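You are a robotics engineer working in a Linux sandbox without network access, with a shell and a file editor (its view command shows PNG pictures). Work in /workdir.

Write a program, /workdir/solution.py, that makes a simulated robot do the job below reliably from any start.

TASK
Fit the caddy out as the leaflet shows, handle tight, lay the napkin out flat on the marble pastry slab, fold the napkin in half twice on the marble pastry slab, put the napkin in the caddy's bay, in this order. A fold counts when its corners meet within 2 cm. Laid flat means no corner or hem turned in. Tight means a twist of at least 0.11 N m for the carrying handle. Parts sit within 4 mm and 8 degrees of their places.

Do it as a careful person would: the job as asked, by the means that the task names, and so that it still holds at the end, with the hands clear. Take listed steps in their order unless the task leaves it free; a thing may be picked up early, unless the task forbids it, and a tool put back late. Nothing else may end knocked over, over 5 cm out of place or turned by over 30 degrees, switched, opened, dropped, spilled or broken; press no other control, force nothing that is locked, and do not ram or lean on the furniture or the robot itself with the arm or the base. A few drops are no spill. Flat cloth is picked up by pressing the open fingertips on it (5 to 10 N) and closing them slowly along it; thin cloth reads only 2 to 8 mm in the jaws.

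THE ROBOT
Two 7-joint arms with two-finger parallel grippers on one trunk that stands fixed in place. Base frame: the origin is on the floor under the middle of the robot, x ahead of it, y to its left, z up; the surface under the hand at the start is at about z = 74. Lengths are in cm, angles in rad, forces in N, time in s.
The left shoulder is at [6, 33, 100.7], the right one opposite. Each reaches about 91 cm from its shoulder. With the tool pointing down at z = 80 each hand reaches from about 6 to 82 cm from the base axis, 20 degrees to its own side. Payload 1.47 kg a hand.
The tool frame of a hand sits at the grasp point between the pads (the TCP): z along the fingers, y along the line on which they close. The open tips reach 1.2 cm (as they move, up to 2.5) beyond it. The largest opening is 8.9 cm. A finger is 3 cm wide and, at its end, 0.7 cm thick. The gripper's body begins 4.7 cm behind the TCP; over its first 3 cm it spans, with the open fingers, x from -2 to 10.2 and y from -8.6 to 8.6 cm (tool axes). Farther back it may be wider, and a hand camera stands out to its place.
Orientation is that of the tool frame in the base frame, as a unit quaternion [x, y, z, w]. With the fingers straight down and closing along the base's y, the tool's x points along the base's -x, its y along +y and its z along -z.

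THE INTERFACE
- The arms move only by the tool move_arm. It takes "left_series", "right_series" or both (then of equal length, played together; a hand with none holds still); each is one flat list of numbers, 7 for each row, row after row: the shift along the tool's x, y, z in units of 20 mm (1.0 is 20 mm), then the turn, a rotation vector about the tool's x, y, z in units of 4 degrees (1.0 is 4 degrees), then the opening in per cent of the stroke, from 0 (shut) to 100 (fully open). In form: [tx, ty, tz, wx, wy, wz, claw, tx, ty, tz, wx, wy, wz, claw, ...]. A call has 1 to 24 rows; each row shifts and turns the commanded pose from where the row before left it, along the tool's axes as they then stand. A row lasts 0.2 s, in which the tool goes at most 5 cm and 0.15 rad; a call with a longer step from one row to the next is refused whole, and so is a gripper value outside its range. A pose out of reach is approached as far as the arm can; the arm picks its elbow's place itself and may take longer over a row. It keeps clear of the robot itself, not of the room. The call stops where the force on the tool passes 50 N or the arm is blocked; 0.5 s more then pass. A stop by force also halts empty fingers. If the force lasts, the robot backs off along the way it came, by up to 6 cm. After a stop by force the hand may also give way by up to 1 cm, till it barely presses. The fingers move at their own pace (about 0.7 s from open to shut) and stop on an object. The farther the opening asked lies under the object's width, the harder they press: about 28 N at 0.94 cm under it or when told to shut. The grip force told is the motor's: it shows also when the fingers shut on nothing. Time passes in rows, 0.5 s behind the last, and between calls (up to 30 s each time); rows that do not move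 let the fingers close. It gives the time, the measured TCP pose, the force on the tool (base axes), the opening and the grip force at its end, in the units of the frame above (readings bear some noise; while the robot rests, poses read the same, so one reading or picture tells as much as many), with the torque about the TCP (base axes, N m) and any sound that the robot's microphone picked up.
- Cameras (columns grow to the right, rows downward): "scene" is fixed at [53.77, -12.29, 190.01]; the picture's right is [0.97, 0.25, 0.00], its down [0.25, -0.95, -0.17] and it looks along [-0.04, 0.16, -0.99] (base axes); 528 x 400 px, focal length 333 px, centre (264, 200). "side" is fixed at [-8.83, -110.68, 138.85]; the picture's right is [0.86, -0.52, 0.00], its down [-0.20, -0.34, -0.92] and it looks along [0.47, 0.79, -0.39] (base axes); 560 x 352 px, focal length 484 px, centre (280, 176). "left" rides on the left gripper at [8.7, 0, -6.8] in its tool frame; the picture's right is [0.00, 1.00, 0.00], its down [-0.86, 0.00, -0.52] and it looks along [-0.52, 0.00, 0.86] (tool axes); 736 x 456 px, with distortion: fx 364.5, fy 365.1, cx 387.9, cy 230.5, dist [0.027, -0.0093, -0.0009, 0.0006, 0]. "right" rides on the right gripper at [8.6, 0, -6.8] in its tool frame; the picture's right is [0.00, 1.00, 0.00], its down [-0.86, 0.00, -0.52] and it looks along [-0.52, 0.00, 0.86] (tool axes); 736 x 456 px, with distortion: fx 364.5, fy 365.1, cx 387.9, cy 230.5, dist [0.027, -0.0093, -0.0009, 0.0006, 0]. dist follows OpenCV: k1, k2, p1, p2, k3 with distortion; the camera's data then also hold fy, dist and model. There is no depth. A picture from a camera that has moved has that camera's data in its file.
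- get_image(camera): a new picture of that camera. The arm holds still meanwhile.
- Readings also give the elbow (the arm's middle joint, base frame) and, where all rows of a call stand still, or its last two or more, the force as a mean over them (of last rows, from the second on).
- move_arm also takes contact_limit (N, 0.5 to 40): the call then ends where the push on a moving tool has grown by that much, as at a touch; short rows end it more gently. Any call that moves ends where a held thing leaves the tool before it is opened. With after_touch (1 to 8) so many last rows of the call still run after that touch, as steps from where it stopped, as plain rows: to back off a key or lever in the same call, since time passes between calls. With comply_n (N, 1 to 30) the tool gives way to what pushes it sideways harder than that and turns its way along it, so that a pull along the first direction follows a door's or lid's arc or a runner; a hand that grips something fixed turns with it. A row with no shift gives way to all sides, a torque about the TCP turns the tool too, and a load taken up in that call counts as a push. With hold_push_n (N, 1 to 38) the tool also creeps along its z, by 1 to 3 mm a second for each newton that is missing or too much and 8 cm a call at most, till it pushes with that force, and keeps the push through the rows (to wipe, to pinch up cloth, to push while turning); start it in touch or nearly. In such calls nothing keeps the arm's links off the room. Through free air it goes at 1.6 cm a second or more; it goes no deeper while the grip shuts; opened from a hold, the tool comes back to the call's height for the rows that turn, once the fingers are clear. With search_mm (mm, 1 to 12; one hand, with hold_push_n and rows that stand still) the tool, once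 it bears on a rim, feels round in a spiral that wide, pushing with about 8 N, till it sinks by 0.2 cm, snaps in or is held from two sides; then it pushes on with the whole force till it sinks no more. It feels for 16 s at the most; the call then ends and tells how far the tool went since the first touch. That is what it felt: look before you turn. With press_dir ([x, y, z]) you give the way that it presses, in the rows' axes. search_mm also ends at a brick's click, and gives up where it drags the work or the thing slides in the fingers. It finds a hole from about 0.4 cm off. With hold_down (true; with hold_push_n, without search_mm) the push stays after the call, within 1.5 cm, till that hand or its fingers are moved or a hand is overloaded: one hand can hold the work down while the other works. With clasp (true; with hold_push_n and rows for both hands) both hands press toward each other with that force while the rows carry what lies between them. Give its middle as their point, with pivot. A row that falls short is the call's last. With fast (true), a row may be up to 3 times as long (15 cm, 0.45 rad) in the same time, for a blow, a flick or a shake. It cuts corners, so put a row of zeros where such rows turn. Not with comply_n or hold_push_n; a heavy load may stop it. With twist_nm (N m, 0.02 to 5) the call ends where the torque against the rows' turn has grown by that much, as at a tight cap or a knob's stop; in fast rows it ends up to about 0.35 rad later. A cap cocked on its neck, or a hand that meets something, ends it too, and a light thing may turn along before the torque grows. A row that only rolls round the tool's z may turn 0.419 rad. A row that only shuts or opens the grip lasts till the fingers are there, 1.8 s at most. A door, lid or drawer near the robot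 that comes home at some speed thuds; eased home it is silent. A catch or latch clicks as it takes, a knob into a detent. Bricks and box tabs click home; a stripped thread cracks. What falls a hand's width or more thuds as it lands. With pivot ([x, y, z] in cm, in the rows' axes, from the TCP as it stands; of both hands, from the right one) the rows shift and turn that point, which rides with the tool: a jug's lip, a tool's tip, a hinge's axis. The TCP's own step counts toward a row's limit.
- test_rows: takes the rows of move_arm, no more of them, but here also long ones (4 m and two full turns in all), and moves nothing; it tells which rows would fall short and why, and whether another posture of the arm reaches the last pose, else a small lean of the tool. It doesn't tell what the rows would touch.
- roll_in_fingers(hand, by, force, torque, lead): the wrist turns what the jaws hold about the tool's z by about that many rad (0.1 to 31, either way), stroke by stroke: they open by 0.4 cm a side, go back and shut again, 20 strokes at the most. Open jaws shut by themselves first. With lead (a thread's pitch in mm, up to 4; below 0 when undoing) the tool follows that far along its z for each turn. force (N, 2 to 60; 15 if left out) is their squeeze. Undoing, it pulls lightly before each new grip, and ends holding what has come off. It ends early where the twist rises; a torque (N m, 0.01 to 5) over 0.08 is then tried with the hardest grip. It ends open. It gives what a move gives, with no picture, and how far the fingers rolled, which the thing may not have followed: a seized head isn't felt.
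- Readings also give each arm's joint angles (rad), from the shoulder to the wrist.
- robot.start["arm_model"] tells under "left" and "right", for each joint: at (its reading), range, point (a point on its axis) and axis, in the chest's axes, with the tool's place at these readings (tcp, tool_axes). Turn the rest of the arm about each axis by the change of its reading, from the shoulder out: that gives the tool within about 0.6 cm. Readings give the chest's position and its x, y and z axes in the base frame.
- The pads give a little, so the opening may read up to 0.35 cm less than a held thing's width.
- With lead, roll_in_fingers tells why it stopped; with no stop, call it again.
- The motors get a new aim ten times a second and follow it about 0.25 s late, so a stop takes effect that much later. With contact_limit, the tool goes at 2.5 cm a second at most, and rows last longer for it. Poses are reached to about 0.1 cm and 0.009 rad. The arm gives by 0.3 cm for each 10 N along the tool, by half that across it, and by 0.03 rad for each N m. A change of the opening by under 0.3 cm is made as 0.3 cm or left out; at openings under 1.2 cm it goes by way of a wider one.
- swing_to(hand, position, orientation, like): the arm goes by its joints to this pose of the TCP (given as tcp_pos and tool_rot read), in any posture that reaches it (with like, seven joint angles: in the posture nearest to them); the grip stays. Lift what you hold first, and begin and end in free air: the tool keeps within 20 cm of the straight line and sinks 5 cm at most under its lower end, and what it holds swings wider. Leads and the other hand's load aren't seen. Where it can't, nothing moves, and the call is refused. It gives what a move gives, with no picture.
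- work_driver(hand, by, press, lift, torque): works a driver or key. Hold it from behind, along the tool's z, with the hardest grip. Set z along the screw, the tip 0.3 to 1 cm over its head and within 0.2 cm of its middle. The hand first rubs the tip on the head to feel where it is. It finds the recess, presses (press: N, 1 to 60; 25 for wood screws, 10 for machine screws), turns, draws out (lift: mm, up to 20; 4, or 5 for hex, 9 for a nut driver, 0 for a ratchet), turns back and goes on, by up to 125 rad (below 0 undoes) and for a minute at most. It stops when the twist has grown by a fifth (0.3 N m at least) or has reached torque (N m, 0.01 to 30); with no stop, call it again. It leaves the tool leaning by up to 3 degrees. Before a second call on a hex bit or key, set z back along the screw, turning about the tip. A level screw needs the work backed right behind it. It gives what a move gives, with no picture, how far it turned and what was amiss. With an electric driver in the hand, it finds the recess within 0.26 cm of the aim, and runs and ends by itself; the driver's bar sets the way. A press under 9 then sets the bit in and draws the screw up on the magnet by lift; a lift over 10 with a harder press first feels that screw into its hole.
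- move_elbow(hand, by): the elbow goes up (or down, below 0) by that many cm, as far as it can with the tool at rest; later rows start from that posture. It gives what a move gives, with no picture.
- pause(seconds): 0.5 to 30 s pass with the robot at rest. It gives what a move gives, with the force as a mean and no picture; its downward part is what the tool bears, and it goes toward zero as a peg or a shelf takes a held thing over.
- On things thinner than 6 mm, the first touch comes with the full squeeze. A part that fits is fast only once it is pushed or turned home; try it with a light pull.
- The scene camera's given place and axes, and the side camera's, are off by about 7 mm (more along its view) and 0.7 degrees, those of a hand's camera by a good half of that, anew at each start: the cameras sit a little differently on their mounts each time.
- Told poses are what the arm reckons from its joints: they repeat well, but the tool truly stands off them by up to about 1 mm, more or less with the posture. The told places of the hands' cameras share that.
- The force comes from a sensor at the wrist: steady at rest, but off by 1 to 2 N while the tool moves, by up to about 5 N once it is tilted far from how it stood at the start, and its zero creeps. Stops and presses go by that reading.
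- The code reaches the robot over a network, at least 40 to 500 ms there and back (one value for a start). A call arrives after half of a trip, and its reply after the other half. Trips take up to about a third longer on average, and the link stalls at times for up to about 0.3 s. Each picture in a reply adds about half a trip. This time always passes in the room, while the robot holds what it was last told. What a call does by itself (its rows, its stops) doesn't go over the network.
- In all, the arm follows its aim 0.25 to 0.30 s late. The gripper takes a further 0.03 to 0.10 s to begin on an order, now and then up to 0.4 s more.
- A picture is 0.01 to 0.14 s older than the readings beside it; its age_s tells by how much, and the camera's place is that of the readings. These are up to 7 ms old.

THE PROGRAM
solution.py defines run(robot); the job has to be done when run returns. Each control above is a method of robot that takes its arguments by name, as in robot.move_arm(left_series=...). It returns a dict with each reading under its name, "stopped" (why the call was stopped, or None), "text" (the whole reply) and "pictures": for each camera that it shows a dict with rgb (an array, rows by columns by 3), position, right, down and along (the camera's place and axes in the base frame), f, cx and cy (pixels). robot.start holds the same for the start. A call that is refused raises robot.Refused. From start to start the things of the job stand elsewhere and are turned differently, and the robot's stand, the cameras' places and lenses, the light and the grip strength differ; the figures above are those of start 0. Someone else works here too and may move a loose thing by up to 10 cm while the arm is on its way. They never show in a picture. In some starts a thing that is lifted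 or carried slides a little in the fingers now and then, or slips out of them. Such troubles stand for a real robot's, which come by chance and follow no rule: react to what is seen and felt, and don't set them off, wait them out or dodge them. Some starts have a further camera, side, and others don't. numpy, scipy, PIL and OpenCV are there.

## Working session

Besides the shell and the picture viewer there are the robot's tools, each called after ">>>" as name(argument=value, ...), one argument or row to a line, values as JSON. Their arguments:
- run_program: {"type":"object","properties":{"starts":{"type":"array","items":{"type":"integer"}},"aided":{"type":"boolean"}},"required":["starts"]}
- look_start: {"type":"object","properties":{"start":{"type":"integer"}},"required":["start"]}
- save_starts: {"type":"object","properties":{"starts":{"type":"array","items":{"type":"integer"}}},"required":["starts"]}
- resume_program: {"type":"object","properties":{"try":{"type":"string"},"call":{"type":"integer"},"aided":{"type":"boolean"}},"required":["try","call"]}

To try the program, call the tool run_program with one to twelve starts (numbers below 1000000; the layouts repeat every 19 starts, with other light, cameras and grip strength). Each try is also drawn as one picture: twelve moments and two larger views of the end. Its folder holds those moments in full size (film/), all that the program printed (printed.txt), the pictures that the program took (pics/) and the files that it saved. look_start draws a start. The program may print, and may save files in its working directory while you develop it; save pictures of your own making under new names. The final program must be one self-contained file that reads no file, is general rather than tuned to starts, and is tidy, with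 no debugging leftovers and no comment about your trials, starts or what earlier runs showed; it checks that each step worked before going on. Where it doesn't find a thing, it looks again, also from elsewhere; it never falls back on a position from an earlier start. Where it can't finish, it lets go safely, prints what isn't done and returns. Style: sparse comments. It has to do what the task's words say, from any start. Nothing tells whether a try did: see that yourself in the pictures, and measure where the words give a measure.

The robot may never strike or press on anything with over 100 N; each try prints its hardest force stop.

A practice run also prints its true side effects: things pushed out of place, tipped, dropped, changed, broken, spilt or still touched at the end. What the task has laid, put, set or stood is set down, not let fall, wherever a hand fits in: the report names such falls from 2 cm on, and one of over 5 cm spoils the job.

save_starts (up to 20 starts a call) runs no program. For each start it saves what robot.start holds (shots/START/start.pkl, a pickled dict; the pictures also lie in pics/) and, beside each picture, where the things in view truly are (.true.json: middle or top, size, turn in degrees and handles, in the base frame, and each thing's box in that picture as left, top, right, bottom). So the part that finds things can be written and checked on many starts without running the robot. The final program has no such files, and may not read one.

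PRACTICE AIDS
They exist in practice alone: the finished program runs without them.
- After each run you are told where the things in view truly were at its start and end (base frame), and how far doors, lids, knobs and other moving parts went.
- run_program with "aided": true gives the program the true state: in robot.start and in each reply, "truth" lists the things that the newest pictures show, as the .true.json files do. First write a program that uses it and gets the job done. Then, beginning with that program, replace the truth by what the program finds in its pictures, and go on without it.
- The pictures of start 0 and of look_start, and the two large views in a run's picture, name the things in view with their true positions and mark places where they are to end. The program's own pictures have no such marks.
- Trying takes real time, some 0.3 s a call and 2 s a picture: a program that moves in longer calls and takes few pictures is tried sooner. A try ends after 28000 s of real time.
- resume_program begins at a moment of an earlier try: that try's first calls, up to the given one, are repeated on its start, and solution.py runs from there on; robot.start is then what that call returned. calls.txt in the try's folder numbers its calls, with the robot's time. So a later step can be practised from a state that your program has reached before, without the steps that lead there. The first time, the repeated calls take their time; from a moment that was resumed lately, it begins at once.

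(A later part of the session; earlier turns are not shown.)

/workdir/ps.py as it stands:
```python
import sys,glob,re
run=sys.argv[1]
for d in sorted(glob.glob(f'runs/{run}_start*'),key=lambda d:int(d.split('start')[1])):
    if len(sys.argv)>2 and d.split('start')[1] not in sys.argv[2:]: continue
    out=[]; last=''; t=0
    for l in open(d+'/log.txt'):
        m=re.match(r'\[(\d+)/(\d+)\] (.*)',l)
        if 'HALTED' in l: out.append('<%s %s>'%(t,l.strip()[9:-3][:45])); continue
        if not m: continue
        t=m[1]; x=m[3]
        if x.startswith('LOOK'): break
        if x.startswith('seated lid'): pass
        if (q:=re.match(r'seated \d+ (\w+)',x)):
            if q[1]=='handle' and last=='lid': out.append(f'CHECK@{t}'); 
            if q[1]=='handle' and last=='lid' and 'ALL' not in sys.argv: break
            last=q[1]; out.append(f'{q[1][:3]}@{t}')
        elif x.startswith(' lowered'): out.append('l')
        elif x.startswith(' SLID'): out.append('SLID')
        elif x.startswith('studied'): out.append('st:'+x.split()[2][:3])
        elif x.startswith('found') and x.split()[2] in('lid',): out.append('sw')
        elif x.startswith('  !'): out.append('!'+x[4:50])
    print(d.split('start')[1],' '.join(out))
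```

>>> run_program(
  starts=[76,77,78,79,80,81,83,85,89,91,93,94],
  aided=true,
)

```text
start 76: the program ran to its end; ended at 1458 s after 722 calls; force stops 0; side effects: none; picture: runs/063_start76/film.png
truly, at the start (base frame, cm): table caddy middle [49.7, 17.4, 75.9], turned -173.0 degrees; salt shaker middle [47.1, 45.4, 78.3], turned 26.0 degrees; pepper shaker middle [29.7, 27.0, 78.3], turned -6.0 degrees; toothpick holder middle [54.3, 36.6, 78.1], turned -55.0 degrees; mustard pot middle [40.3, 42.1, 77.1], turned 21.0 degrees; mustard pot lid middle [48.0, 36.5, 76.3], turned -90.0 degrees; carrying handle middle [54.0, 42.7, 81.1], turned -90.0 degrees; napkin middle [59.7, -26.4, 75.8], its own corners [[60.0, -35.2, 74.1], [51.9, -27.5, 74.2], [65.6, -15.0, 74.1], [74.9, -27.7, 74.1]], 31% lying open; marble pastry slab top [49.5, -19.5, 74.0], turned 90.0 degrees; caddy's bay top [49.3, 20.3, 75.6], turned -173.0 degrees; small maple board middle [43.5, 25.5, 74.5], turned -90.0 degrees; handle block middle [54.0, 42.7, 75.8], turned -90.0 degrees
truly, at the end (base frame, cm): table caddy middle [49.7, 17.3, 75.9], turned -173.0 degrees; salt shaker middle [61.0, 7.3, 78.9], turned 4.0 degrees; pepper shaker middle [56.2, 6.7, 78.9], turned 69.0 degrees; toothpick holder middle [47.1, 5.6, 78.7], turned 65.0 degrees; mustard pot middle [41.8, 5.0, 77.7], turned -32.0 degrees; mustard pot lid middle [41.7, 5.0, 80.5], turned -135.0 degrees; carrying handle middle [51.4, 6.1, 81.3], turned -132.0 degrees; napkin middle [48.0, 20.0, 76.3], its own corners [[54.5, 25.1, 75.7], [52.8, 24.9, 75.8], [55.7, 27.6, 77.5], [55.2, 27.3, 76.2]], 25% lying open; marble pastry slab top [49.5, -19.5, 74.0], turned 90.0 degrees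; caddy's bay top [49.3, 20.2, 75.6], turned -173.0 degrees; handle block middle [54.0, 42.7, 75.8], turned -90.0 degrees; small maple board middle [43.5, 25.5, 74.5], turned -90.0 degrees
real 4005

start 77: the program ran to its end; ended at 1042 s after 548 calls; force stops 0; side effects: none; picture: runs/063_start77/film.png
truly, at the start (base frame, cm): table caddy middle [45.3, 9.7, 75.9], turned 100.0 degrees; salt shaker middle [32.1, 31.8, 78.3], turned -94.0 degrees; pepper shaker middle [45.2, 40.8, 78.3], turned -84.0 degrees; toothpick holder middle [46.7, 32.3, 78.1], turned -175.0 degrees; mustard pot middle [39.0, 41.3, 77.1], turned 57.0 degrees; mustard pot lid middle [52.0, 31.1, 76.3], turned -105.0 degrees; carrying handle middle [54.0, 37.1, 81.1], turned -94.0 degrees; napkin middle [63.1, -35.7, 76.1], its own corners [[63.4, -43.3, 74.1], [55.5, -37.3, 74.1], [71.4, -27.0, 74.1], [77.2, -37.8, 74.1]], 26% lying open; marble pastry slab top [49.5, -24.5, 74.0], turned 90.0 degrees; caddy's bay top [48.1, 10.2, 75.6], turned 100.0 degrees; small maple board middle [42.4, 20.6, 74.5], turned -94.0 degrees; handle block middle [54.0, 37.1, 75.8], turned -94.0 degrees; caddy leaflet middle [78.8, 20.1, 87.3], turned -83.0 degrees
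truly, at the end (base frame, cm): table caddy middle [44.8, 9.8, 75.9], turned 100.0 degrees; salt shaker middle [35.5, -2.1, 78.9], turned -138.0 degrees; pepper shaker middle [34.7, 2.6, 78.9], turned 179.0 degrees; toothpick holder middle [33.1, 11.6, 78.7], turned -69.0 degrees; mustard pot middle [32.1, 17.1, 77.7], turned 19.0 degrees; mustard pot lid middle [32.2, 17.1, 80.5], turned -134.0 degrees; carrying handle middle [33.8, 7.4, 81.3], turned -147.0 degrees; napkin middle [47.3, 11.4, 76.0], its own corners [[41.5, 1.6, 75.9], [43.0, 1.4, 76.2], [41.4, 1.7, 76.7], [42.6, 4.4, 77.4]], 26% lying open; marble pastry slab top [49.5, -24.5, 74.0], turned 90.0 degrees; caddy's bay top [47.7, 10.3, 75.6], turned 100.0 degrees; handle block middle [53.9, 37.1, 75.8], turned -94.0 degrees; small maple board middle [42.4, 20.6, 74.5], turned -94.0 degrees
real 2498

start 78: the program ran to its end; ended at 1475 s after 776 calls; force stops 0; side effects: none; picture: runs/063_start78/film.png
truly, at the start (base frame, cm): table caddy middle [38.6, 17.5, 75.9], turned -87.0 degrees; salt shaker middle [24.8, 35.7, 78.3], turned 18.0 degrees; pepper shaker middle [26.4, 41.9, 78.3], turned -87.0 degrees; toothpick holder middle [34.2, 35.3, 78.1], turned -87.0 degrees; mustard pot middle [36.2, 44.1, 77.1], turned 36.0 degrees; mustard pot lid middle [49.3, 35.9, 76.3], turned -53.0 degrees; carrying handle middle [47.9, 42.6, 81.1], turned -87.0 degrees; napkin middle [60.8, -27.6, 75.7], its own corners [[59.4, -35.6, 74.1], [52.7, -26.3, 74.2], [69.6, -19.2, 74.1], [72.1, -32.4, 74.1]], 26% lying open; marble pastry slab top [44.5, -19.5, 74.0], turned 90.0 degrees; caddy's bay top [35.7, 17.3, 75.6], turned -87.0 degrees; small maple board middle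 [38.2, 24.9, 74.5], turned -87.0 degrees; handle block middle [47.9, 42.6, 75.8], turned -87.0 degrees; caddy leaflet middle [73.3, 16.2, 87.3], turned -105.0 degrees
truly, at the end (base frame, cm): table caddy middle [38.7, 17.3, 75.9], turned -88.0 degrees; salt shaker middle [49.6, 27.6, 78.9], turned -4.0 degrees; pepper shaker middle [49.8, 22.9, 78.9], turned 69.0 degrees; toothpick holder middle [50.1, 13.8, 78.7], turned 138.0 degrees; mustard pot middle [50.4, 8.3, 77.7], turned -17.0 degrees; mustard pot lid middle [50.5, 8.3, 80.5], turned -83.0 degrees; carrying handle middle [50.0, 18.1, 81.3], turned -173.0 degrees; napkin middle [36.3, 18.0, 76.0], its own corners [[30.4, 8.1, 75.7], [29.3, 10.1, 76.5], [29.6, 9.0, 77.1], [31.0, 8.6, 76.6]], 26% lying open; marble pastry slab top [44.5, -19.5, 74.0], turned 90.0 degrees; caddy's bay top [35.8, 17.1, 75.6], turned -88.0 degrees; handle block middle [47.8, 42.6, 75.8], turned -87.0 degrees; small maple board middle [38.2, 24.9, 74.5], turned -87.0 degrees
real 3467

start 79: the program ran to its end; ended at 919 s after 452 calls; force stops 0; side effects: none; picture: runs/063_start79/film.png
truly, at the start (base frame, cm): table caddy middle [44.6, 7.5, 75.9], turned -173.0 degrees; salt shaker middle [35.9, 26.7, 78.3], turned -89.0 degrees; pepper shaker middle [37.4, 34.9, 78.3], turned -154.0 degrees; toothpick holder middle [43.4, 26.8, 78.1], turned -89.0 degrees; mustard pot middle [46.6, 35.6, 77.1], turned -142.0 degrees; mustard pot lid middle [51.4, 27.4, 76.3], turned -89.0 degrees; carrying handle middle [57.3, 33.7, 81.1], turned -89.0 degrees; napkin middle [66.4, -34.7, 75.9], its own corners [[65.9, -43.1, 74.1], [58.6, -34.5, 74.2], [72.8, -24.7, 74.1], [80.9, -35.9,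 74.1]], 26% lying open; marble pastry slab top [54.5, -29.5, 74.0], turned 90.0 degrees; caddy's bay top [44.2, 10.4, 75.6], turned -173.0 degrees; small maple board middle [47.1, 16.4, 74.5], turned -89.0 degrees; handle block middle [57.3, 33.7, 75.8], turned -89.0 degrees
truly, at the end (base frame, cm): table caddy middle [44.5, 7.6, 75.9], turned -173.0 degrees; salt shaker middle [55.7, -2.5, 78.9], turned -104.0 degrees; pepper shaker middle [51.0, -3.1, 78.9], turned -154.0 degrees; toothpick holder middle [41.9, -4.1, 78.7], turned 114.0 degrees; mustard pot middle [36.5, -4.8, 77.7], turned 150.0 degrees; mustard pot lid middle [36.5, -4.7, 80.5], turned -134.0 degrees; carrying handle middle [46.2, -3.6, 81.3], turned -144.0 degrees; napkin middle [45.9, 10.6, 76.1], its own corners [[38.3, 2.1, 76.8], [38.4, 3.7, 75.8], [38.2, 2.5, 75.6], [39.3, 4.0, 75.6]], 25% lying open; marble pastry slab top [54.5, -29.5, 74.0], turned 90.0 degrees; caddy's bay top [44.1, 10.4, 75.6], turned -173.0 degrees; handle block middle [57.2, 33.7, 75.8], turned -89.0 degrees; small maple board middle [47.1, 16.4, 74.5], turned -89.0 degrees
real 2277

start 80: the program ran to its end; ended at 1177 s after 560 calls; force stops 0; side effects: none; picture: runs/063_start80/film.png
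truly, at the start (base frame, cm): table caddy middle [51.3, 6.5, 75.9], turned 1.0 degrees; salt shaker middle [36.4, 23.4, 78.3], turned 92.0 degrees; pepper shaker middle [34.2, 33.6, 78.3], turned 35.0 degrees; toothpick holder middle [48.7, 25.4, 78.1], turned 178.0 degrees; mustard pot middle [46.4, 34.9, 77.1], turned -83.0 degrees; mustard pot lid middle [59.8, 28.1, 76.3], turned 64.0 degrees; carrying handle middle [58.9, 36.2, 81.1], turned -83.0 degrees; napkin middle [68.9, -39.2, 75.9], its own corners [[66.8, -46.8, 74.1], [61.5, -36.4, 74.1], [77.5, -31.9, 74.1], [82.6, -45.1, 74.1]], 27% lying open; marble pastry slab top [54.5, -29.5, 74.0], turned 90.0 degrees; caddy's bay top [51.4, 3.6, 75.6], turned 1.0 degrees; small maple board middle [50.6, 17.8, 74.5], turned -83.0 degrees; handle block middle [58.9, 36.2, 75.8], turned -83.0 degrees; caddy leaflet middle [80.9, 13.2, 87.3], turned -88.0 degrees
truly, at the end (base frame, cm): table caddy middle [51.2, 6.5, 75.9], turned 2.0 degrees; salt shaker middle [41.0, 17.5, 78.9], turned 62.0 degrees; pepper shaker middle [45.6, 17.6, 78.9], turned -108.0 degrees; toothpick holder middle [54.8, 18.0, 78.7], turned 140.0 degrees; mustard pot middle [60.3, 18.1, 77.7], turned -87.0 degrees; mustard pot lid middle [60.4, 18.1, 80.5], turned 57.0 degrees; carrying handle middle [50.5, 17.8, 81.3], turned -111.0 degrees; napkin middle [47.8, -48.4, 74.4], its own corners [[40.0, -39.9, 75.1], [40.2, -39.8, 75.0], [40.3, -40.3, 74.1], [40.5, -42.0, 74.1]], 26% lying open; marble pastry slab top [54.5, -29.5, 74.0], turned 90.0 degrees; caddy's bay top [51.3, 3.6, 75.6], turned 2.0 degrees; handle block middle [58.8, 36.2, 75.8], turned -83.0 degrees; small maple board middle [50.7, 17.8, 74.5], turned -83.0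 degrees
Stopped: the caddy was not found. Not done: lay out, fold and stow the napkin; look the caddy over.
real 2814

start 81: the program ran to its end; ended at 868 s after 409 calls; force stops 0; side effects: none; picture: runs/063_start81/film.png
truly, at the start (base frame, cm): table caddy middle [55.6, 19.9, 75.9], turned -91.0 degrees; salt shaker middle [42.5, 36.0, 78.3], turned -90.0 degrees; pepper shaker middle [45.7, 41.5, 78.3], turned 80.0 degrees; toothpick holder middle [50.0, 36.0, 78.1], turned -90.0 degrees; mustard pot middle [57.2, 44.9, 77.1], turned -38.0 degrees; mustard pot lid middle [58.0, 36.5, 76.3], turned -90.0 degrees; carrying handle middle [64.0, 42.7, 81.1], turned -90.0 degrees; napkin middle [74.3, -15.8, 75.9], its own corners [[73.8, -24.8, 74.1], [66.3, -15.8, 74.1], [81.8, -6.1, 74.1], [89.2, -18.3, 74.1]], 30% lying open; marble pastry slab top [59.5, -19.5, 74.0], turned 90.0 degrees; caddy's bay top [52.7, 19.9, 75.6], turned -91.0 degrees; small maple board middle [53.5, 25.5, 74.5], turned -90.0 degrees; handle block middle [64.0, 42.7, 75.8], turned -90.0 degrees
truly, at the end (base frame, cm): table caddy middle [55.0, 20.0, 75.9], turned -91.0 degrees; salt shaker middle [66.4, 29.9, 78.9], turned -67.0 degrees; pepper shaker middle [66.4, 25.1, 78.9], turned 170.0 degrees; toothpick holder middle [66.4, 16.0, 78.7], turned 112.0 degrees; mustard pot middle [66.2, 10.6, 77.7], turned -67.0 degrees; mustard pot lid middle [66.2, 10.5, 80.5], turned -112.0 degrees; carrying handle middle [66.3, 20.3, 81.3], turned -107.0 degrees; napkin middle [51.6, 18.5, 76.2], its own corners [[43.5, 25.9, 75.7], [45.4, 25.4, 77.3], [44.7, 26.9, 75.7], [44.3, 26.4, 75.7]], 26% lying open; marble pastry slab top [59.5, -19.5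, 74.0], turned 90.0 degrees; caddy's bay top [52.1, 20.1, 75.6], turned -91.0 degrees; small maple board middle [53.5, 25.5, 74.5], turned -90.0 degrees; handle block middle [64.0, 42.7, 75.8], turned -90.0 degrees
real 2125

start 83: the program ran to its end; ended at 964 s after 502 calls; force stops 0; side effects: none; picture: runs/063_start83/film.png
truly, at the start (base frame, cm): table caddy middle [47.2, 14.4, 75.9], turned -84.0 degrees; salt shaker middle [34.3, 31.0, 78.3], turned -84.0 degrees; pepper shaker middle [30.7, 39.8, 78.3], turned -6.0 degrees; toothpick holder middle [41.7, 31.9, 78.1], turned -84.0 degrees; mustard pot middle [39.7, 43.3, 76.8], turned -59.0 degrees; mustard pot lid middle [47.3, 32.2, 76.3], turned 81.0 degrees; carrying handle middle [54.9, 40.1, 81.1], turned -84.0 degrees; napkin middle [62.0, -26.4, 75.8], its own corners [[63.5, -34.1, 74.1], [54.9, -27.7, 74.2], [68.2, -15.8, 74.1], [76.1, -28.1, 74.1]], 28% lying open; marble pastry slab top [49.5, -24.5, 74.0], turned 90.0 degrees; caddy's bay top [44.4, 14.1, 75.6], turned -84.0 degrees; handle block middle [54.9, 40.1, 75.8], turned -84.0 degrees; small maple board middle [46.4, 21.8, 74.5], turned -84.0 degrees; caddy leaflet middle [78.4, 22.2, 87.3], turned -91.0 degrees
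truly, at the end (base frame, cm): table caddy middle [47.1, 14.6, 75.9], turned -84.0 degrees; salt shaker middle [57.2, 25.8, 78.9], turned -84.0 degrees; pepper shaker middle [57.7, 21.0, 78.9], turned 76.0 degrees; toothpick holder middle [58.8, 11.9, 78.7], turned 44.0 degrees; mustard pot middle [59.4, 6.5, 77.7], turned -106.0 degrees; mustard pot lid middle [59.4, 6.4, 80.5], turned 59.0 degrees; carrying handle middle [58.3, 16.3, 81.3], turned -112.0 degrees; napkin middle [44.3, 15.4, 75.9], its own corners [[38.1, 6.8, 77.0], [38.8, 6.4, 76.9], [38.6, 5.5, 76.1], [38.6, 6.1, 75.8]], 27% lying open; marble pastry slab top [49.5, -24.5, 74.0], turned 90.0 degrees; caddy's bay top [44.2, 14.3, 75.6], turned -84.0 degrees; handle block middle [54.8, 40.1, 75.8], turned -83.0 degrees; small maple board middle [46.4, 21.8, 74.5], turned -84.0 degrees
real 2223

start 85: the program ran to its end; ended at 2311 s after 1419 calls; force stops 0; side effects: none; picture: runs/063_start85/film.png
truly, at the start (base frame, cm): table caddy middle [35.1, 9.3, 75.9], turned 0.0 degrees; salt shaker middle [25.7, 36.2, 78.3], turned -76.0 degrees; pepper shaker middle [42.1, 40.8, 78.3], turned 6.0 degrees; toothpick holder middle [34.5, 30.5, 78.1], turned 94.0 degrees; mustard pot middle [35.7, 40.7, 77.1], turned -106.0 degrees; mustard pot lid middle [45.7, 31.7, 76.3], turned 170.0 degrees; carrying handle middle [47.3, 38.5, 81.1], turned -92.0 degrees; napkin middle [63.8, -27.5, 76.0], its own corners [[59.7, -34.3, 74.1], [55.5, -25.1, 74.1], [72.1, -19.7, 74.1], [77.9, -32.4, 74.1]], 27% lying open; marble pastry slab top [44.5, -24.5, 74.0], turned 90.0 degrees; caddy's bay top [35.2, 6.4, 75.6], turned 0.0 degrees; caddy leaflet middle [69.4, 9.3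, 87.3], turned -88.0 degrees; handle block middle [47.3, 38.5, 75.8], turned -92.0 degrees; small maple board middle [36.3, 21.6, 74.5], turned -92.0 degrees
truly, at the end (base frame, cm): table caddy middle [35.4, 9.2, 75.9], turned 0.0 degrees; salt shaker middle [25.4, 20.5, 78.9], turned -121.0 degrees; pepper shaker middle [30.1, 20.5, 78.9], turned -114.0 degrees; toothpick holder middle [39.4, 20.5, 78.7], turned -146.0 degrees; mustard pot middle [35.8, 40.7, 77.1], turned -106.0 degrees; mustard pot lid middle [38.3, 34.6, 76.3], turned 170.0 degrees; carrying handle middle [35.0, 20.5, 81.6], turned -118.0 degrees; napkin middle [33.1, 6.0, 75.9], its own corners [[41.5, -0.7, 76.3], [38.6, -0.4, 76.2], [41.9, -2.0, 76.2], [41.0, -2.0, 75.8]], 26% lying open; marble pastry slab top [44.5, -24.5, 74.0], turned 90.0 degrees; caddy's bay top [35.4, 6.3, 75.6], turned 0.0 degrees; handle block middle [47.4, 38.5, 75.8], turned -92.0 degrees; small maple board middle [36.4, 21.6, 74.5], turned -92.0 degrees
real 4967

start 89: the program ran to its end; ended at 864 s after 455 calls; force stops 0; side effects: none; picture: runs/063_start89/film.png
truly, at the start (base frame, cm): table caddy middle [38.2, 18.2, 75.9], turned -92.0 degrees; salt shaker middle [27.1, 38.0, 78.3], turned -102.0 degrees; pepper shaker middle [29.9, 45.7, 78.3], turned -101.0 degrees; toothpick holder middle [34.4, 34.3, 78.1], turned -14.0 degrees; mustard pot middle [42.8, 45.9, 77.1], turned -163.0 degrees; mustard pot lid middle [43.1, 36.6, 76.3], turned -92.0 degrees; carrying handle middle [49.3, 42.7, 81.1], turned -92.0 degrees; napkin middle [59.8, -32.1, 75.9], its own corners [[57.9, -40.1, 74.1], [50.7, -32.3, 74.1], [65.8, -21.3, 74.1], [75.0, -34.1, 74.1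]], 28% lying open; marble pastry slab top [44.5, -19.5, 74.0], turned 90.0 degrees; caddy's bay top [35.3, 18.3, 75.6], turned -92.0 degrees; small maple board middle [38.4, 25.7, 74.5], turned -92.0 degrees; handle block middle [49.3, 42.7, 75.8], turned -92.0 degrees; caddy leaflet middle [71.5, 14.4, 87.3], turned -92.0 degrees
truly, at the end (base frame, cm): table caddy middle [38.2, 18.3, 75.9], turned -91.0 degrees; salt shaker middle [49.7, 28.0, 78.9], turned -94.0 degrees; pepper shaker middle [49.6, 23.4, 78.9], turned -101.0 degrees; toothpick holder middle [49.4, 14.2, 78.7], turned -171.0 degrees; mustard pot middle [49.4, 8.7, 77.7], turned 152.0 degrees; mustard pot lid middle [49.4, 8.7, 80.5], turned -129.0 degrees; carrying handle middle [49.5, 18.5, 81.3], turned 100.0 degrees; napkin middle [35.9, 19.9, 75.9], its own corners [[29.3, 11.7, 77.1], [29.1, 11.4, 76.9], [28.5, 11.1, 75.7], [30.5, 13.3, 75.6]], 26% lying open; marble pastry slab top [44.5, -19.5, 74.0], turned 90.0 degrees; caddy's bay top [35.3, 18.4, 75.6], turned -91.0 degrees; handle block middle [49.3, 42.7, 75.8], turned -92.0 degrees; small maple board middle [38.4, 25.7, 74.5], turned -91.0 degrees
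real 2082

start 91: the program ran to its end; ended at 1487 s after 1072 calls; force stops 0; side effects: none; picture: runs/063_start91/film.png
truly, at the start (base frame, cm): table caddy middle [53.6, 9.5, 75.9], turned 94.0 degrees; salt shaker middle [47.3, 39.7, 78.3], turned -95.0 degrees; pepper shaker middle [66.3, 31.5, 78.3], turned 93.0 degrees; toothpick holder middle [53.0, 27.4, 78.1], turned 171.0 degrees; mustard pot middle [54.8, 40.1, 77.1], turned -76.0 degrees; mustard pot lid middle [58.0, 32.4, 76.3], turned -89.0 degrees; carrying handle middle [63.8, 38.7, 81.1], turned -89.0 degrees; napkin middle [72.0, -31.6, 76.1], its own corners [[70.2, -39.1, 74.1], [64.5, -30.5, 74.2], [80.4, -25.0, 74.1], [83.6, -37.1, 74.1]], 27% lying open; marble pastry slab top [59.5, -24.5, 74.0], turned 90.0 degrees; caddy's bay top [56.4, 9.6, 75.6], turned 94.0 degrees; handle block middle [63.8, 38.7, 75.8], turned -89.0 degrees
truly, at the end (base frame, cm): table caddy middle [53.6, 9.5, 75.9], turned 94.0 degrees; salt shaker middle [47.3, 39.7, 78.3], turned -95.0 degrees; pepper shaker middle [66.3, 31.5, 78.3], turned 93.0 degrees; toothpick holder middle [53.0, 27.4, 78.1], turned 171.0 degrees; mustard pot middle [54.8, 40.1, 77.1], turned -76.0 degrees; mustard pot lid middle [58.0, 32.4, 76.3], turned -89.0 degrees; carrying handle middle [55.3, 9.5, 76.7], turned 89.0 degrees; napkin middle [62.8, -27.3, 75.4], its own corners [[50.7, -12.0, 74.1], [61.7, -25.0, 74.2], [74.7, -33.9, 75.1], [53.5, -23.3, 76.9]], 36% lying open; marble pastry slab top [59.5, -24.5, 74.0], turned 90.0 degrees; caddy's bay top [56.4, 9.6, 75.6], turned 94.0 degrees; handle block middle [63.8, 38.7, 75.8], turned -89.0 degrees; small maple board middle [53.8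, 21.3, 74.5], turned -89.0 degrees
Stopped: time cap. Not done: lay out, fold and stow the napkin; look the caddy over.
real 4816

start 93: the program ran to its end; ended at 1239 s after 609 calls; force stops 0; side effects: none; picture: runs/063_start93/film.png
truly, at the start (base frame, cm): table caddy middle [39.2, 23.1, 75.9], turned -87.0 degrees; salt shaker middle [25.7, 41.8, 78.3], turned 148.0 degrees; pepper shaker middle [26.8, 47.5, 78.3], turned -87.0 degrees; toothpick holder middle [48.7, 41.2, 78.1], turned -33.0 degrees; mustard pot middle [41.5, 50.8, 77.1], turned 110.0 degrees; mustard pot lid middle [34.0, 41.1, 76.3], turned 124.0 degrees; carrying handle middle [48.3, 48.4, 81.1], turned -87.0 degrees; napkin middle [59.1, -23.6, 75.9], its own corners [[55.8, -31.0, 74.1], [51.7, -20.7, 74.2], [68.5, -17.6, 74.1], [69.9, -32.3, 74.1]], 28% lying open; marble pastry slab top [44.5, -14.5, 74.0], turned 90.0 degrees; caddy's bay top [36.3, 23.0, 75.6], turned -87.0 degrees; small maple board middle [38.8, 30.6, 74.5], turned -87.0 degrees; handle block middle [48.3, 48.4, 75.8], turned -87.0 degrees; caddy leaflet middle [74.1, 31.0, 87.3], turned -104.0 degrees
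truly, at the end (base frame, cm): table caddy middle [39.1, 23.4, 75.9], turned -86.0 degrees; salt shaker middle [49.8, 34.1, 78.9], turned 133.0 degrees; pepper shaker middle [50.1, 29.5, 78.9], turned -34.0 degrees; toothpick holder middle [50.7, 20.3, 78.7], turned 162.0 degrees; mustard pot middle [51.1, 14.8, 77.7], turned 65.0 degrees; mustard pot lid middle [51.1, 14.8, 80.5], turned 86.0 degrees; carrying handle middle [50.4, 24.6, 81.3], turned 101.0 degrees; napkin middle [37.1, 24.7, 76.0], its own corners [[46.6, 18.7, 75.7], [45.6, 18.3, 75.7], [46.5, 18.4, 76.3], [44.7, 20.4, 77.4]], 26% lying open; marble pastry slab top [44.5, -14.5, 74.0], turned 90.0 degrees; caddy's bay top [36.2, 23.2, 75.6], turned -86.0 degrees; handle block middle [48.3, 48.3, 75.8], turned -87.0 degrees; small maple board middle [38.8, 30.6, 74.5], turned -87.0 degrees; caddy leaflet middle [74.1, 31.0, 87.3], turned -104.0 degrees
real 2667

start 94: the program ran to its end; ended at 1289 s after 621 calls; force stops 0; side effects: none; picture: runs/063_start94/film.png
truly, at the start (base frame, cm): table caddy middle [48.5, 18.0, 75.9], turned -90.0 degrees; salt shaker middle [41.3, 44.9, 78.3], turned 54.0 degrees; pepper shaker middle [34.3, 43.6, 78.3], turned -177.0 degrees; toothpick holder middle [45.9, 34.3, 78.1], turned -95.0 degrees; mustard pot middle [64.5, 35.9, 76.8], turned 47.0 degrees; mustard pot lid middle [53.0, 36.5, 76.3], turned -90.0 degrees; carrying handle middle [59.0, 42.7, 81.1], turned -90.0 degrees; napkin middle [64.2, -25.9, 75.9], its own corners [[65.9, -33.6, 74.1], [56.8, -27.7, 74.1], [69.8, -15.8, 74.1], [78.8, -27.0, 74.1]], 29% lying open; marble pastry slab top [54.5, -19.5, 74.0], turned 90.0 degrees; caddy's bay top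 [45.6, 18.0, 75.6], turned -90.0 degrees; handle block middle [59.0, 42.7, 75.8], turned -90.0 degrees
truly, at the end (base frame, cm): table caddy middle [48.8, 18.2, 75.9], turned -89.0 degrees; salt shaker middle [59.9, 28.2, 78.9], turned 31.0 degrees; pepper shaker middle [60.0, 23.6, 78.9], turned -169.0 degrees; toothpick holder middle [60.0, 14.4, 78.7], turned 107.0 degrees; mustard pot middle [60.3, 8.9, 77.7], turned -141.0 degrees; mustard pot lid middle [60.2, 8.9, 80.5], turned -118.0 degrees; carrying handle middle [60.1, 18.7, 81.3], turned 119.0 degrees; napkin middle [46.2, 19.0, 75.8], its own corners [[39.3, 10.6, 76.6], [40.4, 11.8, 76.6], [39.6, 9.9, 76.4], [39.4, 10.5, 75.8]], 27% lying open; marble pastry slab top [54.5, -19.5, 74.0], turned 90.0 degrees; caddy's bay top [45.9, 18.1, 75.6], turned -89.0 degrees; handle block middle [58.9, 42.7, 75.8], turned -90.0 degrees; small maple board middle [48.5, 25.5, 74.5], turned -90.0 degrees
real 3120
```

```bash
cd /workdir; python3 sm.py 063; echo; python3 ps.py 063; grep -h MISSET runs/063_start*/log.txt | tr '\n' ' '; grep -c Traceback runs/063_start*/log.txt
```

```text
76:  #40=31 turn+ #41=31 chord-[T17>25] #42=83d5.3 hem+ s2 #44=97d1.7 hem+ s2 #45=98d1.7 s1 #46=98d0.8 half+ F1.18 s2 #51=50 S1 G0.1/2.3 G1.3/1.2 s1 #53=51 S1 G0.5/4.9 G1.2/2.9 hem+Ux0 #54=49 hem+ s2 #55=49 tip- #56=30 part- #57=46 tip+x0 #58=45 part- #59=79 hem+ s2 #60=98d1.0 s1 #61=98d0.9 half+ F0.9 s2 #65=49 S1 G1.1/2.2 G0.8/2.2 s1 s1 #66=51 S1 G3.6/6.0 G0.5/5.7 hem+U s2 #67=80 hem- s2 #68=99d0.7 half+ F0.42 s2 #73=51 S1 G1.2/0.8 G0.5/0.8 slide+ #75=49 S1 fold- #77=26 S2 G1.2/0.9 slide+ #78=24 S2 stow+ #79=26 S2 G3.1/0.2 slide+ #80=24 S2 stow+ #83=25 S2 G4.3/0.4
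77:  #49=26 turn+ #50=30 chord+[T17>25] #52=40 chord+[F25>28] #54=40 part- #55=76 turn+ #56=58 chord+[T20>26] #58=83d3.6 hem+ s2 #60=95d1.8 s1 s1 #62=95d2.7 hem- s2 #64=98d1.7 s1 #66=98d0.6 half+ F0.87 s2 #70=51 S1 G2.1/1.5 G2.3/0.7 s1 #72=51 S1 G2.3/1.5 G2.3/0.6 slide+ #74=51 S1 fold- #76=26 S2 G2.3/0.6 slide+ #77=26 S2 stow+ #78=26 S2 G3.3/0.5 slide+ #79=26 S2 stow- #82=26 S2 G3.3/0.9
78:  #89=26 turn+ #90=30 chord-[T17>26] #91=88d3.3 hem+ s2 #93=97d1.5 s1 s1 #94=98d1.2 s1 #95=98d1.2 hem- s2 #96=95d1.5 s1 s1 s1 #97=97d0.8 half+x1 #98=91d1.9 s1 s1 s1 #99=92d1.8 s1 s1 s1 #100=92d1.8 s1 s1 #101=92d1.8 hem- s2 #102=98d0.9 half+ F0.86 s2 #106=51 S1 G1.8/1.1 G1.8/1.9 s1 #107=51 S1 G1.8/1.7 G1.8/1.2 slide+ #109=51 S1 fold- #111=27 S2 G3.2/1.4 slide+ #112=27 S2 stow+ #113=26 S2 G2.3/1.4 slide+ #114=26 S2 stow+ #115=25 S2 G2.2/1.3 slide+ #116=26 S2 stow- #119=26 S2 G2.4/0.4
79:  #40=26 turn+ #41=32 chord-[T20>27] #42=81 hem+ s2 #43=85d4.3 hem+ s2 #44=98d1.3 s1 #45=98d1.1 hem- s2 #46=97d1.2 s1 #47=97d0.8 half+ F0.4 s2 #51=49 S1 G1.6/2.0 G1.0/0.6 s1 #53=50 S1 G1.5/1.8 G1.0/0.8 slide+ #55=50 S1 fold- #57=27 S2 G8.1/1.1 slide+ #58=25 S2 stow+ #59=26 S2 G2.7/0.6 slide+ #60=25 S2 stow+ #63=25 S2 G2.4/0.4
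80:  #49=27 turn+ #50=32 chord-[T19>26] #51=83d4.1 hem+ s2 #52=88d3.5 hem+ s2 #53=97d1.5 s1 s1 #54=100d0.7 hem+ s2 #55=99d0.6 half+ F1.31 s2 #59=53 S1 G3.2/3.5 G2.6/2.5 s1 s1 #60=52 S1 G3.3/3.4 G2.8/2.5 hem+U s2 #61=60 part- #62=82d5.1 hem+ s2 #63=100d0.6 half+ F0.83 s2 #67=50 S1 G0.6/0.8 G0.7/1.0 slide+ #69=51 S1 fold- #71=27 S2 G2.4/1.3 slide+ #72=26 S2 stow+ #73=26 S2 G2.4/0.8 slide+ #74=26 S2
81:  #40=30 turn+ #41=34 part+ #42=57 part+ #43=86d4.0 hem+ s2 #44=98d1.0 half+ F0.81 s2 #48=50 S1 G2.3/0.9 G0.7/0.6 slide+ #50=50 S1 slide+ #52=49 S1 fold- #54=26 S2 G2.6/0.6 slide+ #55=26 S2 stow+ #56=27 S2 G2.6/0.1 slide+ #57=26 S2 stow+ #60=26 S2 G2.5/0.3
83:  #56=28 turn+ #57=29 chord+[T19>24] #59=53 turn+ #60=53 part+ #61=63 hem+ s2 #63=97d0.8 half+ F0.84 s2 #67=50 S1 G0.6/0.4 G0.3/0.6 slide+ #69=50 S1 fold- #71=26 S2 G1.3/0.7 slide+ #72=24 S2 stow+ #73=26 S2 G2.0/0.2 slide+ #74=26 S2 stow- #77=27 S2 G1.6/0.4
85:  #84=27 turn+ #85=29 chord+[T18>22] #86=65 turn+ #87=61 part- #88=69 turn+ #89=60 part- #90=64 hem+ s2 #91=93d5.2 s1 s1 s1 #92=95d1.5 s1 s1 s1 #93=95d1.3 s1 s1 #94=96d1.3 hem- NOPLAN s1! s1 #95=98d0.7 half+ F0.34 s2 #99=51 S1 G2.5/1.1 G0.5/0.1 slide+ #101=50 S1 fold- #103=25 S2 G3.9/1.9 s1 #104=26 S2 G3.9/2.1 slide+ #105=26 S2 stow+ #106=26 S2 G3.8/0.6 slide+ #107=25 S2 stow- #110=26 S2 G3.6/1.7 s1 #111=26 S2 G3.6/0.9
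89:  #47=28 turn+ #48=30 chord-[T18>24] #49=61 turn+ #50=54 part+ #51=72 hem+ s2 #52=99d0.8 half+ F0.74 s2 #56=51 S1 G0.1/0.3 G0.3/0.4 slide+ #58=51 S1 slide+ #60=49 S1 fold- #62=25 S2 G2.3/1.4 slide+ #63=25 S2 stow+ #64=26 S2 G5.3/0.3 slide+ #65=26 S2 stow- #68=26 S2 G2.9/0.4
91:  #40=27 turn+ #41=28 tip- #42=25 turn+ #43=27 tip+x0 #44=27 tip+ #45=44 turn+ #46=45 tip+ #47=42 turn+ #48=42 tip- #49=38 turn+ #50=46 tip+ #51=46 tip- #52=47 turn+ #53=46 tip+x1 #54=46 tip- #55=34 tip+ #56=37 tip+ #57=38 turn+ #58=43 tip- #59=36 turn+ #60=38 tip+ #61=33 tip- #62=31 tip+ #63=32 turn+ #64=34 tip+ #65=38 tip- #66=28 turn+ #67=28 tip- #68=36
93:  #89=28 turn+ #90=34 chord-[T15>22] #91=78 part+ #92=85d5.2 hem+ s2 #93=89d3.5 hem+ s2 #94=98d0.7 half+ F0.56 s2 #98=51 S1 G1.5/1.4 G1.2/0.9 s1 #99=51 S1 G1.1/1.5 G1.2/0.8 slide+ #100=51 S1 fold- #102=26 S2 G1.6/0.5 slide+ #103=26 S2 stow+ #104=26 S2 G3.0/0.5 slide+ #105=26 S2 stow- #108=26 S2 G3.0/0.4
94:  #57=29 turn+ #58=35 chord-[T13>14] #59=63 turn+ #60=54 part+ #61=81 hem- s2 #62=96d0.7 half+ F1.14 s2 #66=46 S1 G1.0/2.1 G2.9/2.2 s1 s1 #67=45 S1 G1.4/2.9 G3.6/2.1 hem+U s2 #68=84d4.4 hem+ s2 #69=86d4.4 s1 s1 s1 #70=84d4.7 hem- s2 #71=98d0.5 half+ F0.92 s2 #75=51 S1 G1.0/0.4 G0.7/0.9 slide+ #77=49 S1 fold- #79=26 S2 G1.1/0.5 slide+ #80=26 S2 stow+ #81=26 S2 G2.5/0.2 slide+ #82=26 S2 stow- #85=27 S2 G2.0/0.4

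76 sw l l l l l l l l !stopped: the twist at the wrist rose to the to han@200 l sal@226 SLID l pep@250 <269 set beside its hole on purpose> st:too l too@327 l mus@350 l lid@370 CHECK@377
77 sw st:mus l l !stopped: the twist at the wrist rose to the to han@192 l sal@213 l pep@239 l too@261 <273 set beside its hole on purpose> st:mus st:mus l mus@353 l lid@373 CHECK@377
78 sw <73 set beside its hole on purpose> st:han <109 the fingers met something> st:han <142 the fingers met something> st:han <175 the fingers met something> st:han !left hand out of reach, approached as far as t <216 a pose is out of reach> st:han <257 the handle needs another grip> st:han <299 the fingers met something> st:han l l l l han@379 <379 the handle is not tight> st:han !stopped: the twist at the wrist rose to the to han@483 <487 the salt shaker is not where it was> st:sal l sal@537 SLID l pep@562 l too@586 l mus@610 l lid@632 CHECK@636
79 sw l l !stopped: the twist at the wrist rose to the to han@184 l sal@207 l pep@233 SLID <251 set beside its hole on purpose> st:too l too@307 l mus@330 l lid@352 CHECK@358
80 sw l !stopped: the twist at the wrist rose to the to han@169 <184 set beside its hole on purpose> st:sal l sal@248 l pep@275 l too@303 <308 the mustard pot is not where it was> st:mus l mus@365 l lid@385 CHECK@389
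81 sw l l l l l l !stopped: the twist at the wrist rose to the to han@199 l sal@224 l pep@251 <271 the caddy is not where it was> st:too l too@341 l mus@366 l lid@389 CHECK@395
83 sw st:mus l l l l l l l l l SLID l l l l l l !stopped: the twist at the wrist rose to the to han@263 l sal@285 l pep@308 <323 set beside its hole on purpose> st:too <363 the toothpick holder needs another grip> st:too <400 the fingers met something> st:too l too@458 l mus@484 l lid@504 CHECK@508
85 sw <68 set beside its hole on purpose> st:han SLID l l l l l l l l l l l l l l l l l l l l l l l l l l <257 the handle does not go in> st:han <298 the fingers met something> st:han l l l l l l l l l l l l l l l l l l l l l l l l l l <491 the handle does not go in> st:han <533 the fingers met something> st:han <570 the fingers met something> st:han <607 the fingers met something> st:han SLID l l l l l l l l l l l l l l l l l l l l l l l l l l <795 the handle does not go in> st:han <838 the fingers met something> st:han SLID l l l l l l l l l l l l l l l l l l l l l l l l l han@1026 <1026 the handle is not tight>
89 sw <69 set beside its hole on purpose> st:han !left hand out of reach, approached as far as t l l l l l l han@158 <158 the handle is not tight> st:han !stopped: the twist at the wrist rose to the to han@272 l sal@295 l pep@317 l too@341 l mus@364 l lid@385 CHECK@388
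91 sw <82 set beside its hole on purpose> st:han <126 the handle needs another grip> st:han <170 the fingers met something> st:han !stopped in row 4 (left hand): the held thing l <212 stopped in row 4 (left hand): the held thing > !left hand out of reach, approached as far as t <222 a pose is out of reach> !left hand out of reach, approached as far as t <228 a pose is out of reach> !left hand out of reach, approached as far as t <236 a pose is out of reach> !left hand out of reach, approached as far as t <243 a pose is out of reach> !left hand out of reach, approached as far as t <251 a pose is out of reach> !left hand out of reach, approached as far as t <257 a pose is out of reach> !left hand out of reach, approached as far as t <266 a pose is out of reach> !left hand out of reach, approached as far as t <272 a pose is out of reach> !left hand out of reach, approached as far as t <280 a pose is out of reach> !left hand out of reach, approached as far as t <286 a pose is out of reach> !left hand out of reach, approached as far as t <294 a pose is out of reach> !left hand out of reach, approached as far as t <301 a pose is out of reach> !left hand out of reach, approached as far as t <309 a pose is out of reach> !left hand out of reach, approached as far as t <315 a pose is out of reach>
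93 sw <80 set beside its hole on purpose> st:han <121 the fingers met something> st:han <164 the handle needs another grip> st:han <211 the fingers met something> st:han <248 the fingers met something> st:han <285 the fingers met something> st:han <322 the fingers met something> st:han <358 the fingers met something> st:han SLID l l l l l l han@458 <458 the handle is not tight> st:han !stopped: the twist at the wrist rose to the to han@582 l sal@606 l pep@631 l too@659 l mus@686 l lid@708 CHECK@713
94 sw st:mus <95 set beside its hole on purpose> st:han SLID l SLID l han@167 <167 the handle is not tight> st:han !stopped: the twist at the wrist rose to the to han@290 l sal@313 l pep@337 l too@363 <368 the fingers met something> st:mus l l l l l mus@472 l lid@495 CHECK@499
MISSET ['toothpick holder'] MISSET ['mustard pot'] MISSET ['handle'] MISSET ['toothpick holder'] MISSET ['salt shaker'] MISSET [None] MISSET ['toothpick holder'] MISSET ['handle'] MISSET ['handle'] MISSET ['handle'] MISSET ['handle'] MISSET ['handle'] runs/063_start76/log.txt:0
runs/063_start77/log.txt:0
runs/063_start78/log.txt:0
runs/063_start79/log.txt:0
runs/063_start80/log.txt:0
runs/063_start81/log.txt:0
runs/063_start83/log.txt:0
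runs/063_start85/log.txt:2
runs/063_start89/log.txt:0
runs/063_start91/log.txt:1
runs/063_start93/log.txt:0
runs/063_start94/log.txt:0
```

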